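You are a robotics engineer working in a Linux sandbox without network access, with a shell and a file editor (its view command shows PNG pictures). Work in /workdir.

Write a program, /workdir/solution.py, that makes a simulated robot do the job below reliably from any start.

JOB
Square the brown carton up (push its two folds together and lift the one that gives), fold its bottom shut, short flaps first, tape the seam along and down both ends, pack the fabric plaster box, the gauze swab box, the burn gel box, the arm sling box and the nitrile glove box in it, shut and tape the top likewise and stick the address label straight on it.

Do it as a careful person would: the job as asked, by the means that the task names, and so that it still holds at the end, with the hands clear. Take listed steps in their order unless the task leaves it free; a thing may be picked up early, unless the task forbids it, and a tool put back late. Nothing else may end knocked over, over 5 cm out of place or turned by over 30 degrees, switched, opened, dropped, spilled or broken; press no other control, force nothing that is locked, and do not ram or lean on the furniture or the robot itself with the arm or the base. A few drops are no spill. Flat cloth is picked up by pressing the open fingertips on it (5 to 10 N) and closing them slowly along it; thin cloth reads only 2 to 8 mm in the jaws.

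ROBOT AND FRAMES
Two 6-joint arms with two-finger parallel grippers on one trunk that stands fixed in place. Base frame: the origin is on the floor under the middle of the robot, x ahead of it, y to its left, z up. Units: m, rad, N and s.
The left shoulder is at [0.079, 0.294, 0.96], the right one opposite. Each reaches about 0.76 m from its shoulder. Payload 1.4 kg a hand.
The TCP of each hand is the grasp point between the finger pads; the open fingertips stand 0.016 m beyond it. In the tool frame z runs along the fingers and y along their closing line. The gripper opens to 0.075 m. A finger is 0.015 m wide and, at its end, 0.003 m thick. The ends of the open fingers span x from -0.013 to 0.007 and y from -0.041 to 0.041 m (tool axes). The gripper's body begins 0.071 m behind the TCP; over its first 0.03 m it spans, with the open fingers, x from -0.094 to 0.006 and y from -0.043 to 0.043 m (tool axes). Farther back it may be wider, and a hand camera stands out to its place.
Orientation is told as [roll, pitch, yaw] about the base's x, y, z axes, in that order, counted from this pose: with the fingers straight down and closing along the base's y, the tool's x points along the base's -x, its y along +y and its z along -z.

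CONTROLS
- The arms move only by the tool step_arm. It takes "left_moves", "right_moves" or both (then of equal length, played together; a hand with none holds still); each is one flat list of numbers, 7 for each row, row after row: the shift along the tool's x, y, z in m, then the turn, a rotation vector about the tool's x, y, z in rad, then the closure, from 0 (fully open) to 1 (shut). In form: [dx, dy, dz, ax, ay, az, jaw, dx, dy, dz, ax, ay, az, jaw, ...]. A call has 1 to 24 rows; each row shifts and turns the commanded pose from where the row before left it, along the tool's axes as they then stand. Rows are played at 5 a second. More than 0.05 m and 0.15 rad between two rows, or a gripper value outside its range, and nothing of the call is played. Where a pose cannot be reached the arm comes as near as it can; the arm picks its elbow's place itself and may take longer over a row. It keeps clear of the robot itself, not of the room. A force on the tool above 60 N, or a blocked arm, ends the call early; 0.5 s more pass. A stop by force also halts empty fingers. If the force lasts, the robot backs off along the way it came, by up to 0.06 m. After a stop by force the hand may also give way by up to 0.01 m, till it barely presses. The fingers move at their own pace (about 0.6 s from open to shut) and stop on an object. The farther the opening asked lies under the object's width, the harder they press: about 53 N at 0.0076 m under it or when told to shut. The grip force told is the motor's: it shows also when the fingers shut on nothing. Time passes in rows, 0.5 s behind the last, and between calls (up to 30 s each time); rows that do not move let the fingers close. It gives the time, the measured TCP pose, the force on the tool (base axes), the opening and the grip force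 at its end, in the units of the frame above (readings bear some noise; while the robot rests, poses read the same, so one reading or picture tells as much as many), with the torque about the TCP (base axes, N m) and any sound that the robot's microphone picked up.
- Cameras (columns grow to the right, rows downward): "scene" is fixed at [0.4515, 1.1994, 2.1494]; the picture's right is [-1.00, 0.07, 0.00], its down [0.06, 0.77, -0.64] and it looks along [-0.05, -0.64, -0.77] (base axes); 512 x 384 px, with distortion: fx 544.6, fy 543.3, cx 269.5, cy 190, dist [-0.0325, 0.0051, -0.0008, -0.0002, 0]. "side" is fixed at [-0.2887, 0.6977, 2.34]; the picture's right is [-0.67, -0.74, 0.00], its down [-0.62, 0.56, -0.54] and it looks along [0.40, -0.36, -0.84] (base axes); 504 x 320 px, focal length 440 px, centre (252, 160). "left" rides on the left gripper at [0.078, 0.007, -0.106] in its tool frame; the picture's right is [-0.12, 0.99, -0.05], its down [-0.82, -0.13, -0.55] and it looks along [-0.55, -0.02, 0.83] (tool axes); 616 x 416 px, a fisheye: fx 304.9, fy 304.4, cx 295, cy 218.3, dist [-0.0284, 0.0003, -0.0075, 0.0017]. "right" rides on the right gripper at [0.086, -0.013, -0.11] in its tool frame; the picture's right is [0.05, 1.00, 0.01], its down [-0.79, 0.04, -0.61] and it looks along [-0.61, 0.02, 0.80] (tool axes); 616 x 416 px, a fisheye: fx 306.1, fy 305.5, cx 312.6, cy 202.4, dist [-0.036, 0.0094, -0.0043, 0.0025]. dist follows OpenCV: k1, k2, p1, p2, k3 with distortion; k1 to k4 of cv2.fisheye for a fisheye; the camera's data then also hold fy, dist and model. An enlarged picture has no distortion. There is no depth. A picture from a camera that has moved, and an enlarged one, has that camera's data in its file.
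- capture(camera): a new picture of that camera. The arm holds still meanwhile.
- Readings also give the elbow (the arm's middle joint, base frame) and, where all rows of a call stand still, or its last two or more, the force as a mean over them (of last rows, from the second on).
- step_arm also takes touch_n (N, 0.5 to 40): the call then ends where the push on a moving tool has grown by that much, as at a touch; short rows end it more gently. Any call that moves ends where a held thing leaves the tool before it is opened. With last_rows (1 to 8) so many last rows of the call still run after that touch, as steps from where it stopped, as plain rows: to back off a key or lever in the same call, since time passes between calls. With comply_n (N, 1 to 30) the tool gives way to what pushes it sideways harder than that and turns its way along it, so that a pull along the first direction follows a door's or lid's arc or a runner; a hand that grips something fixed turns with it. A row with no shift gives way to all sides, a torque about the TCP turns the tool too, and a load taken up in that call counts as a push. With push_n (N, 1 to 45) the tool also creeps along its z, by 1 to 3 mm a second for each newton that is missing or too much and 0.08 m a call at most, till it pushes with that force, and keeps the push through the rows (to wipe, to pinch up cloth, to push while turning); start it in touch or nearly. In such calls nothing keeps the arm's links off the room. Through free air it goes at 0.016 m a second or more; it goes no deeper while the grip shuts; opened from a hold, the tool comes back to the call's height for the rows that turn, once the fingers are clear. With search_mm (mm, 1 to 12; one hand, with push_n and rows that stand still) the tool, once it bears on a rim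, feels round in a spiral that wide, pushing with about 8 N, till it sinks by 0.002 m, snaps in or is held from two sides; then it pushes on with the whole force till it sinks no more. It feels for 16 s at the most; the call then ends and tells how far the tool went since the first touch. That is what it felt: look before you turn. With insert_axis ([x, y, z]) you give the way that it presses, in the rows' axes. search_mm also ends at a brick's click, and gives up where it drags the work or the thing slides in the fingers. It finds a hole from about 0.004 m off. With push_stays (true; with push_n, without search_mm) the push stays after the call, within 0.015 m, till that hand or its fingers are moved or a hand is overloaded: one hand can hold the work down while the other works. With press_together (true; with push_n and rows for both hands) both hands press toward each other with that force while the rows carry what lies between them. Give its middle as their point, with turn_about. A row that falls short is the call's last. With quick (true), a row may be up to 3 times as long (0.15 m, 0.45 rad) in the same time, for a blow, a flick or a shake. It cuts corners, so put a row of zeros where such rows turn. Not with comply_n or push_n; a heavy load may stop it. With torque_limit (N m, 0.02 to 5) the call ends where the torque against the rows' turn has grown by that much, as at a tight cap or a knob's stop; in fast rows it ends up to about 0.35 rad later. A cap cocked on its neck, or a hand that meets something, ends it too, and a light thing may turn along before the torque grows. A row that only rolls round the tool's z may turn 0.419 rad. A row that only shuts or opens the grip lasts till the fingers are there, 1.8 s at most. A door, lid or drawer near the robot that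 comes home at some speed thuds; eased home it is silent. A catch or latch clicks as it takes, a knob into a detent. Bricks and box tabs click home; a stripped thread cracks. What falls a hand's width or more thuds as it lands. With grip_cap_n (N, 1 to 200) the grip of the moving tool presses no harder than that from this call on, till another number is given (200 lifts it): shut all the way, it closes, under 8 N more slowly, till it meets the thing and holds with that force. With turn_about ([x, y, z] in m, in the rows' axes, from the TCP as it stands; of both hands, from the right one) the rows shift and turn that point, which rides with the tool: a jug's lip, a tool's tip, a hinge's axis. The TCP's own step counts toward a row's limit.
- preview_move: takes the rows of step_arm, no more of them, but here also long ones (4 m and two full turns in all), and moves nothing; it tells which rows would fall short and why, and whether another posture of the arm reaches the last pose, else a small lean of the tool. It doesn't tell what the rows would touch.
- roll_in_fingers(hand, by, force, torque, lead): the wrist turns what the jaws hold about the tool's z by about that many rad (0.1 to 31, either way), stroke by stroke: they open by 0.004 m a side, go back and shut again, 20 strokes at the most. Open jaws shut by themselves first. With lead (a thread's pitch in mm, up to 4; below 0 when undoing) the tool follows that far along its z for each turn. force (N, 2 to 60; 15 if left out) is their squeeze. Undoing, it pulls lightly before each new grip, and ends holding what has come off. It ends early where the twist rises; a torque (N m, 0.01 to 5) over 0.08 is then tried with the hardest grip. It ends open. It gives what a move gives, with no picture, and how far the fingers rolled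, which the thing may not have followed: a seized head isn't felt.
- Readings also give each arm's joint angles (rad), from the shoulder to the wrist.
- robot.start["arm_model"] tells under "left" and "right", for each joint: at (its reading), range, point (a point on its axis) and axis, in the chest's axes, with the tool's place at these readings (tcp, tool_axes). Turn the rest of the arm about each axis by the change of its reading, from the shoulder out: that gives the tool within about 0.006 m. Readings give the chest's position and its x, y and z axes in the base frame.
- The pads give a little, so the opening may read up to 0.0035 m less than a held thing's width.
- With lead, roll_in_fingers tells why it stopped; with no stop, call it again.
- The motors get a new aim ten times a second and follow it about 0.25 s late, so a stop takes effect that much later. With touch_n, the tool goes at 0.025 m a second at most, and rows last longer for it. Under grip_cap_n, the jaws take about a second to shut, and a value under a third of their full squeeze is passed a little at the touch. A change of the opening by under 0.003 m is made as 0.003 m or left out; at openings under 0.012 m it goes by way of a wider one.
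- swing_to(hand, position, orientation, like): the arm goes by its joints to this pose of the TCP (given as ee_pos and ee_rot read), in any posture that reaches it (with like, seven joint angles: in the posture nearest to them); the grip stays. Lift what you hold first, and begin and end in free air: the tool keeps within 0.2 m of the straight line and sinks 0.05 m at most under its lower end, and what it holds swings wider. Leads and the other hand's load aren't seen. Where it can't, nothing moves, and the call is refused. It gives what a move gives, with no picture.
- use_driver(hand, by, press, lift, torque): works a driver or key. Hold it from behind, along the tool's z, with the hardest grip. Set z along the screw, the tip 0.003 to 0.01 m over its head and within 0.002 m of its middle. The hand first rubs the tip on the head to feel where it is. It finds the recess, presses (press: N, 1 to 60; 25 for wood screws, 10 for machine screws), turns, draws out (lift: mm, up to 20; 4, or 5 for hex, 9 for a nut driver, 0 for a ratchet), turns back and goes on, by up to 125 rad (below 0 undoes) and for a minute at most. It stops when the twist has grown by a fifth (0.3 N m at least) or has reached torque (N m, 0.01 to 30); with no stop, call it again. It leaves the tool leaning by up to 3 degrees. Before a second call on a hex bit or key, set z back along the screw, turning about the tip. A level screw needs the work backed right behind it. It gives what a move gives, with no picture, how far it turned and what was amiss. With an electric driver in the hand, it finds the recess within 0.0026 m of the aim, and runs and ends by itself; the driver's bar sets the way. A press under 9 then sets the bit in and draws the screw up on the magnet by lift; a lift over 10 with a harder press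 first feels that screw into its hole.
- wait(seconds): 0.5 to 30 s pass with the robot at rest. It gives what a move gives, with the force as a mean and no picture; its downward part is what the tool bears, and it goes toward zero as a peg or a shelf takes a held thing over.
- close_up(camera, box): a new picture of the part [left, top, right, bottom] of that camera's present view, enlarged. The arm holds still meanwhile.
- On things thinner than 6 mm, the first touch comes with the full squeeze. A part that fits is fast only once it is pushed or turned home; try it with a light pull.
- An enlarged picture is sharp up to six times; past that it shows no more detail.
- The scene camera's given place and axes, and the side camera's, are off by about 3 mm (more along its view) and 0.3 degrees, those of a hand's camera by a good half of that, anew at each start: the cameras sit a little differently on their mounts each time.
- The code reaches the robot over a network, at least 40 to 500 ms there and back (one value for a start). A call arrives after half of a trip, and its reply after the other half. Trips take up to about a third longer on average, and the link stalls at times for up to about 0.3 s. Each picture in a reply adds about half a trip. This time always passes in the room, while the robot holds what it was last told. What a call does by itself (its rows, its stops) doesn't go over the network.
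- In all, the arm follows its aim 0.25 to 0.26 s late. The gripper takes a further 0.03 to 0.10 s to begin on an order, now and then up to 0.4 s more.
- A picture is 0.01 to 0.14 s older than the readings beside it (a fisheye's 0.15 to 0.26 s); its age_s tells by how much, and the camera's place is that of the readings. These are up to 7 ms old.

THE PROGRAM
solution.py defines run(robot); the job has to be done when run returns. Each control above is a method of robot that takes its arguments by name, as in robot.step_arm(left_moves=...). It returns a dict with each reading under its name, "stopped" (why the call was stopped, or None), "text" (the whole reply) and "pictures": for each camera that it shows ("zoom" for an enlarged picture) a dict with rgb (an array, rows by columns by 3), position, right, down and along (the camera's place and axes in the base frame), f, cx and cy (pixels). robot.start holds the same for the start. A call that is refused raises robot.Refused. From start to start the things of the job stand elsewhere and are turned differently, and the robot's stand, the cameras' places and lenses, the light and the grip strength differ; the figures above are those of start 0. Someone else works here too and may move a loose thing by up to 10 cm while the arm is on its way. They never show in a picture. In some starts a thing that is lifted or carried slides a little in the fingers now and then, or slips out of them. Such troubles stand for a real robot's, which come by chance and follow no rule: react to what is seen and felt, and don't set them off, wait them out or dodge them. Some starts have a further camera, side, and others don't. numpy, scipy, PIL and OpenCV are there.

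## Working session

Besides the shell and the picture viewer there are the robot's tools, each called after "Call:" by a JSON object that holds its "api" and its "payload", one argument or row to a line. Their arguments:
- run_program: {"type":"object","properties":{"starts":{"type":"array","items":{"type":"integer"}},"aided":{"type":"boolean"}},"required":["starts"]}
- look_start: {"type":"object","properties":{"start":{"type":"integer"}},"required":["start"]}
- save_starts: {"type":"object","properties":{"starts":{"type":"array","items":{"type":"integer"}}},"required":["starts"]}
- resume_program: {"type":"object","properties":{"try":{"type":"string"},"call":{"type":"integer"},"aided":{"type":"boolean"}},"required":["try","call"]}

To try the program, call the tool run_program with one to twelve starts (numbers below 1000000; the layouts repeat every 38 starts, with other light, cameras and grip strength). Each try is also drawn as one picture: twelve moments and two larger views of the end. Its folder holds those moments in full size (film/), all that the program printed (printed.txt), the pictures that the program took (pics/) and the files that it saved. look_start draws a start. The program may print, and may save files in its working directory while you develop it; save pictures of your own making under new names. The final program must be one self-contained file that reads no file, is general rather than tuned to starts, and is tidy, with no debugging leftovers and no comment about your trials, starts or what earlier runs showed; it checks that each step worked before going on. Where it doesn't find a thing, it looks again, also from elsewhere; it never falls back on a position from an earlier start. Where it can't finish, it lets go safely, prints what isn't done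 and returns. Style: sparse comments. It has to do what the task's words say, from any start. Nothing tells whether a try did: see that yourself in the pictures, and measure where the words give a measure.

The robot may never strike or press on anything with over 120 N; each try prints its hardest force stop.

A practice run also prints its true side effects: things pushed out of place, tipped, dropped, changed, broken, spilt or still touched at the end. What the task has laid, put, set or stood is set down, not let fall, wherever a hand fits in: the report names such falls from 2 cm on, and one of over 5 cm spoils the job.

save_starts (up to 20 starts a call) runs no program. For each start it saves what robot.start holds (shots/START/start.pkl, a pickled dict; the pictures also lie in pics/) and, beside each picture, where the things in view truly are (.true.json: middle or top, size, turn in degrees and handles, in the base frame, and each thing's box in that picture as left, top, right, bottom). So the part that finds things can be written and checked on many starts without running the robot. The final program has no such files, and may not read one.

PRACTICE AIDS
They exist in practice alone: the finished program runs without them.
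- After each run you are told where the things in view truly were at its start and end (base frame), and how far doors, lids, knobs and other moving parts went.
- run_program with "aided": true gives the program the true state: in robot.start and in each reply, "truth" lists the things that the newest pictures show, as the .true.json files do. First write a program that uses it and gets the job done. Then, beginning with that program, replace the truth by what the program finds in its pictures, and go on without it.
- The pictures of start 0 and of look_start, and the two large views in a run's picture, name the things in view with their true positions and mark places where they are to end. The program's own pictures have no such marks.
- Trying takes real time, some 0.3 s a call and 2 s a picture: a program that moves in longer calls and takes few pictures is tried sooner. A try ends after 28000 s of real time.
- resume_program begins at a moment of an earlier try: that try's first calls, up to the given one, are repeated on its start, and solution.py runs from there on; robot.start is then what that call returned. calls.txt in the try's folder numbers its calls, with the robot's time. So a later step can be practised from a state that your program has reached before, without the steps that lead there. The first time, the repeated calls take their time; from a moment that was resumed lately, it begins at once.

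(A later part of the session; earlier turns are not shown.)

```bash
cd /workdir && wc -l src/* && sed -n 70,120p dev/lib.py
```

```text
   244 src/00_base.py
   110 src/10_space.py
   312 src/20_rig.py
   133 src/30_calib.py
   153 src/35_fit.py
   192 src/40_plan.py
    55 src/42_survey.py
   245 src/45_things.py
   214 src/47_bench.py
   223 src/50_handling.py
   161 src/55_square.py
   230 src/60_carton.py
   180 src/65_flaps.py
   201 src/70_tape.py
    57 src/75_pack.py
    93 src/80_label.py
   147 src/85_layout.py
    51 src/90_run.py
  3001 total
            q=h.joints(h.goal.T)[0]; h.q=h.joints(h.order)[0]-h.heading*h.stiction+(h.weight(q)-h.torques(q,h.goal.point,h.goal.push))/STIFFNESS; h.told=h.tool(h.q)
    def snap(s,p,r=0.2,cam='scene',tag=None):
        c=s.camera(cam); v=s.look(cam,A(p)+r*A([[1,.7,0],[-1,-.7,0],[1,-.7,0],[-1,.7,0]])@c.T[:3,:3].T)
        if v and s.robot: cv2.imwrite(f's_{s.n:03d}_{tag or cam}.png',v.rgb[...,::-1])
        return v
    def ang(s):
        return ' '.join(''.join(w[0] for w in n.split()[:2])+'=%d'%t['now'] for n,t in sorted(s.T.items()) if 'now' in t and t['name'] in s.fresh)
    def save(s,tag,*more):
        if s.robot is None: return
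        rb=s.robot; s.robot=None; pickle.dump((s,*more),open(f'ck_{tag}.pkl','wb')); s.robot=rb
def load(robot,run,tag):
    o=pickle.load(open(glob.glob(f'/workdir/runs/{run}*/ck_{tag}.pkl')[0],'rb')); o[0].robot=robot; o[0].heard=''
    if robot: o[0].take(robot.start)
    for h in o[0].hands: h.__dict__.setdefault('held',np.zeros((0,4)))
    if not hasattr(h,'park'): choose_parking(o[0],[])
    fix_cast(o[0])
    if len(o)>1:
        o[1].__dict__.setdefault('taped',set()); o[1].__dict__.setdefault('lost',set()); z=o[1].zones
        if isinstance(z,list): o[1].zones={u:[b for a,b in z if a==u] for u,_ in z}
    return o if len(o)>1 else o[0]
def tpose(t): return pose(t['centre'],turn(Z,rad(t['yaw'])))
def wire(im,v,T,size,col=(0,255,255),sc=1):
    c=A(list(product((-.5,.5),repeat=3)))
    for i in range(8):
        for j in range(i):
            if np.abs(c[i]-c[j]).sum()==1:
                uv=v.pixels(at(T,np.linspace(c[i],c[j],6)*size)); cv2.polylines(im,[(((uv+.5)*sc-.5)*8).astype(np.int32)],False,col,1,cv2.LINE_AA,3)
def grid(ims,cols,out='/workdir/view/a.png',sc=1):
    h=max(i.shape[0] for i in ims); w=max(i.shape[1] for i in ims); M=np.zeros((-(-len(ims)//cols)*h,cols*w,3),np.uint8)
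    for k,i in enumerate(ims): M[(k//cols)*h:(k//cols)*h+i.shape[0],(k%cols)*w:(k%cols)*w+i.shape[1]]=i
    cv2.imwrite(out,M if sc==1 else cv2.resize(M,None,fx=sc,fy=sc,interpolation=cv2.INTER_AREA))
def ortho(v,T,x0,x1,y0,y1,res=0.0005,step=0.02):
    xs=np.arange(x0,x1,res); ys=np.arange(y1,y0,-res); P=np.stack([*np.meshgrid(xs,ys),np.zeros((len(ys),len(xs)))],-1)
    uv=v.pixels(at(T,P)).astype(np.float32); im=cv2.remap(v.rgb[...,::-1],uv[...,0],uv[...,1],cv2.INTER_LINEAR)
    im=(255*(im/255.)**0.6).astype(np.uint8)
    if step:
        for x in np.arange(np.ceil(x0/step),x1/step)*step:
            cv2.putText(im,'%d'%round(x*1000),(int((x-x0)/res)-10,10),0,0.35,(0,255,255),1)
            for y in np.arange(np.ceil(y0/step),y1/step)*step: cv2.circle(im,(round((x-x0)/res),round((y1-y)/res)),1,(0,255,255),-1)
        for y in np.arange(np.ceil(y0/step),y1/step)*step: cv2.putText(im,'%d'%round(y*1000),(0,int((y1-y)/res)+4),0,0.35,(0,255,255),1)
    return im
BOXN=['fabric plaster box','gauze swab box','burn gel box','arm sling box','nitrile glove box']
def true_carton(b,look=True):
    P={}
    if look and b.robot is None: return b.lastc
    if look:
        p=getattr(b,'lastc',None); p=A(b.T['brown carton']['centre']) if p is None else p.T[:3,3]
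        for cam in b.fixed:
            b.fresh=[]; b.look(cam,p+0.25*A([[1,.7,0],[-1,-.7,0],[1,-.7,0],[-1,.7,0]])@b.fixed[cam].T[:3,:3].T); P.update({n:t for n,t in b.T.items() if t['name'] in b.fresh})
        for cam in (*b.fixed,'left','right'):
            if sum(n.endswith('flap') for n in P)<3: b.fresh=[]; b.look(cam); P.update({n:t for n,t in b.T.items() if t['name'] in b.fresh})
```

```bash
cd /workdir && cat src/50_handling.py
```

```text
# ---------------------------------------------------------------- taking and laying

HANDY = 14.0


def least(costs):
    return np.unravel_index(costs.argmin(), costs.shape)


def lies_in(thing, zones):
    return clearance(placed(thing.T[None], thing.balls()), zones)[0] < 0.004


def grasp_costs(rig, thing, places, room, gap=None):
    """Costs by place, hand and hold. The first obstacle is what the thing rests on."""
    holds, dislike = thing.holds()
    obstacles = room and eased(room[:1], 0.01) + room[1:] + TRUNK
    return np.stack([unease(hand, places[..., None, :, :] @ holds, obstacles, gap or thing.opening) + dislike
                     for hand in rig.hands], axis=-2)


def find_place(rig, bench, thing, first, then, room, shunned=()):
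    """Where to lay a thing, given what each grasp costs before and after. Returns the place, the grasp and the cost."""
    places = bench.places(np.arange(-thing.half_turn, thing.half_turn, np.pi / 12)) @ pose((thing.T[2, 3] - bench.table) * Z)
    balls = placed(places, thing.balls())
    clear = clearance(balls, room[1:], 0.04)
    margin = bench.margin(balls[:, balls[0, :, 2] - balls[0, :, 3] < bench.table + 0.005]).min(axis=1)
    cost = 4 * (1 - clear / 0.04) ** 2 + 3 * norm((places - thing.T)[:, :3, 3]) + 3 * (margin < 0.03)
    cost += sum(2.0 * (clearance(balls, other.blocks()) < 0.02) for other in shunned)
    fit_ones = (clear > 0.012) & (bench.margin(places[:, :3, 3]) > 0.04) & (margin > 0)
    if not fit_ones.any():
        return thing.T, None, np.inf
    places, cost = places[fit_ones], cost[fit_ones]
    for obstacles, most, chance in (([], 300, 3), (room, 1, 0)):
        grasps = grasp_costs(rig, thing, places, obstacles)
        total = cost + (grasps + first).min(axis=(1, 2)) + (grasps + then).min(axis=(1, 2))
        keep = np.argsort(total + chance * np.random.default_rng(0).random(len(total)))[:most]
        places, cost = places[keep], cost[keep]
    return places[0], least(grasps[keep[0]] + first), total.min()


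def take(rig, bench, thing, grasp):
    hand, hold = rig.hands[grasp[0]], thing.holds()[0][grasp[1]]
    make_way(rig, rig.other(hand), bench.room())
    hover(rig, hand, thing.T @ hold, bench.room(), thing.opening)
    thing = bench.confirm(thing)
    reach(rig, hand, thing.T @ hold, bench.room(), thing.opening)
    gap = rig.grip(hand, 0) if thing.mass else rig.grip_gently(hand, thing.size[1])
    if abs(gap + 0.001 - thing.size[1]) > 0.006:
        bench.lost.add(thing.name)
        raise Failed("the %s was not gripped" % thing.name)
    hand.carry(thing, hold)
    rig.go(hand, shifted(hand.goal.T, 0.015 * Z), speed=0.04)
    withdraw(rig, hand, bench.room(), way=Z)
    if thing.mass:
        rig.go(hand, shifted(hand.goal.T, 0.015 * Z), speed=0.05, rest=2)
        hand.load = (np.clip(hand.weigh(hand.load[1]), 0.6 * thing.mass, 1.5 * thing.mass), hand.load[1])
    return hand


def set_down(rig, hand, most):
    """Lower what the hand holds till it bears, and ease the pressure."""
    start, free = hand.goal.T, np.clip(hand.miss[2], -0.004, 0.002)
    for down in np.arange(0.004, most + 0.001, 0.004):
        if hand.miss[2] < free - 0.005:
            break
        rig.go(hand, shifted(start, -down * Z), speed=0.02)
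    hand.carry()
    rig.go(hand, shifted(hand.goal.T, -hand.miss), speed=0.04, rest=2)


def lay(rig, bench, hand, place):
    thing, room = replace(hand.thing, T=place), bench.room()
    hover(rig, hand, place @ hand.hold, room, way=Z)
    bench.see_held(hand)
    reach(rig, hand, shifted(place, 0.005 * Z) @ hand.hold, room, way=Z)
    if hand.miss[2] < -0.032:
        raise Failed("something keeps the %s from its place" % thing.name)
    set_down(rig, hand, 0.02)
    bench.note(thing)
    rig.grip(hand, min(hand.gap + (0.03 if thing.mass else 0.011), OPEN_WIDTH))
    withdraw(rig, hand, bench.room(), way=Z)


def shove(rig, bench, thing, spot, step, down, lean, outcome=None):
    """Set shut fingertips on a spot, pressing down with a force, and take the thing a step along the table."""
    moved, room = replace(thing, T=shifted(thing.T, step) if outcome is None else outcome), bench.room(thing)
    stations = [(touching(place, clinging(lean)), eased(room[:1] + state.blocks(), 0.008) + room[1:] + eased(TRUNK, -0.012))
                for place, state in ((spot, thing), (spot + step, moved))]
    way, cost, hand = min(((*best_way(hand, stations, 0, steady=20), hand) for hand in rig.hands), key=lambda plan: plan[1])
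    start, end = feasible(way, cost, "reach the " + thing.name)
    make_way(rig, rig.other(hand), bench.room())
    reach(rig, hand, shifted(start, 0.025 * Z), bench.room(), 0, way=Z)
    bench.confirm(thing)
    rig.go(hand, start, Aim(start, 0, -down * Z), Aim(end, 0, down * (unit(step) / 2 - Z)), shifted(end, 0.004 * Z), speed=0.04)
    bench.note(moved)
    withdraw(rig, hand, bench.room(), way=Z)
    return bench.seek(moved)


def draw_nearer(rig, bench, thing):
    """Slide a thing towards the shoulder, pressing as far back on it as can be reached, so that it does not tip."""
    shoulder = min((hand.base for hand in rig.hands), key=lambda base: norm(base - thing.top))
    steps = turn(Z, vec(0, 0.4, -0.4, 0.8, -0.8)) @ unit((shoulder - thing.top) * (1, 1, 0)) * vec(0.1, 0.07, 0.04)[:, None, None]
    steps = steps.reshape(-1, 3)
    swept = np.concatenate([placed(shifted(thing.T, share * steps), thing.balls()) for share in (0.5, 1)], axis=1)

    def costs():
        clear = clearance(swept, bench.others(thing) + [bench.gun.finger_room] * isinstance(thing, Box), 0.02)
        taking = grasp_costs(rig, thing, shifted(thing.T, steps), bench.room(thing)).min(axis=(1, 2))
        return np.minimum(taking, 10) + 200 * (0.02 - clear) + 20 * (clear < 0) + 20 * norm(steps - steps[0])

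    lane = [Cluster(swept[0] + (0, 0, 0, 0.025))]
    for other in bench.boxes:
        if other.name != thing.name and lies_in(other, lane) and costs().min() >= 10:
            passes(relay, rig, bench, other, (0, bench.kept_free(other) + lane + [bench.gun.finger_room]))
    step = steps[costs().argmin()]
    for back in thing.size[1] * vec(0.22, 0, -0.2):
        if passes(shove, rig, bench, thing, thing.top - back * unit(step), step, 4 + 14 * thing.mass, 1.15):
            return
    raise NoRoom("the %s is out of reach" % thing.name)


def bring_within_reach(rig, bench):
    for _ in range(3):
        for box in bench.boxes:
            if grasp_costs(rig, box, box.T, [bench.top]).min() > 100:
                passes(draw_nearer, rig, bench, box)


def relay(rig, bench, thing, *options):
    """Lay a thing on a free place. Each option tells the next grasp's costs and what else to avoid; the first that can be had counts."""
    first = grasp_costs(rig, thing, thing.T, bench.room(thing))
    for then, avoided in options:
        place, grasp, cost = find_place(rig, bench, thing, first, then, bench.room(thing) + avoided)
        if cost < 100:
            return lay(rig, bench, take(rig, bench, thing, grasp), place)
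    raise NoRoom("there is no room to move the " + thing.name)


def free_up(rig, bench, thing):
    """Move a neighbour that keeps the hands from a thing, or else draw the thing out."""
    for other in (*bench.boxes, bench.gun):
        costs = grasp_costs(rig, thing, thing.T, bench.room(thing, other))
        hand, hold = least(costs)
        needed = rig.hands[hand].obstacle(thing.T @ thing.holds()[0][hold], OPEN_WIDTH)
        if costs.min() < 100 and passes(relay, rig, bench, other, (0, bench.kept_free(other) + [low_part(needed, bench)])):
            return
    draw_nearer(rig, bench, thing)


def low_part(cluster, bench):
    return Cluster(cluster.balls[cluster.balls[:, 2] - cluster.balls[:, 3] < bench.table + 0.065] + (0, 0, 0, 0.008))


def put_aside(rig, bench, thing, then, briefly=False):
    """Get a thing out of the way and fit for the next grasp, if need be by passing it to the other hand."""
    first = grasp_costs(rig, thing, thing.T, bench.room(thing)).min(axis=1, keepdims=True)
    if first.min() > 100:
        free_up(rig, bench, thing)
    else:
        relay(rig, bench, thing, (then, bench.kept_free(thing)), *briefly * [(then, [])], (1e4 * (first < 100), []))


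def fetch(rig, bench, thing, then):
    """Take a thing with a grasp that costs little afterwards, laying it down in between if need be. Returns the grasp."""
    for limit in (HANDY, 100, 100, 100, 100):
        thing = bench.things[thing.name]
        total = grasp_costs(rig, thing, thing.T, bench.room(thing)) + then
        if total.min() < min(limit + then.min(), 100):
            take(rig, bench, thing, least(total))
            return least(total)
        put_aside(rig, bench, thing, then, True)
    raise Failed("the %s cannot be taken as needed" % thing.name)


def bring(rig, bench, thing, places, costs):
    """Bring a thing to one of the places, whose costs are given by place, hand and hold."""
    hand, hold = fetch(rig, bench, thing, feasible(costs.min(axis=0), costs.min(), "lay down the " + thing.name))
    lay(rig, bench, rig.hands[hand], places[costs[:, hand, hold].argmin()])


def put_back(rig, bench, hand, then=0):
    """Lay what a hand holds where it came from or, if it is in the way there, on the nearest free place."""
    thing, room = hand.thing, bench.room() + bench.kept_free(hand.thing)
    first = np.full((2, len(thing.holds()[0])), 1e4)
    first[rig.hands.index(hand), norm((thing.holds()[0] - hand.hold).reshape(-1, 16)).argmin()] = 0
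    if lies_in(thing, room[1:]):
        place, _, cost = find_place(rig, bench, thing, first, then, room)
        if cost < 100:
            return lay(rig, bench, hand, place)
    return lay(rig, bench, hand, thing.T)


def stand_clear(rig, bench):
    passes(make_way, rig, rig.right, bench.room())
    for hand in rig.hands:
        make_way(rig, hand, bench.room())


def let_go(rig, bench):
    """Take both hands off the work and park them. Only the label, which would stick anywhere, stays in hand."""
    def loosen(hand):
        if hand.emptied:
            bench.note(replace(hand.thing, T=shifted(hand.thing.T, (hand.T - hand.thing.T)[:3, 3] * (1, 1, 0))))
            bench.lost.add(hand.thing.name)
            hand.carry()
        if not hand.thing and hand.busy:
            rig.grip(hand, min(hand.gap + 0.03, OPEN_WIDTH))
        withdraw(rig, hand, bench.room() + [rig.other(hand).obstacle()], way=Z if hand.thing else 0.3 * Z - hand.T[:3, 2])

    def park(hand):
        if isinstance(hand.thing, (Box, Gun)):
            put_back(rig, bench, hand)
        make_way(rig, hand, bench.room())

    passes(rig.move, {hand: [hand.T] for hand in rig.hands}, 0.04, but=Failed)
    for _ in range(3):
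        hands = sorted(rig.hands, key=lambda hand: hand.thing is not None)
        if all([passes(step, hand, but=Failed) for step, hand in product((loosen, park), hands)]):
            return
```

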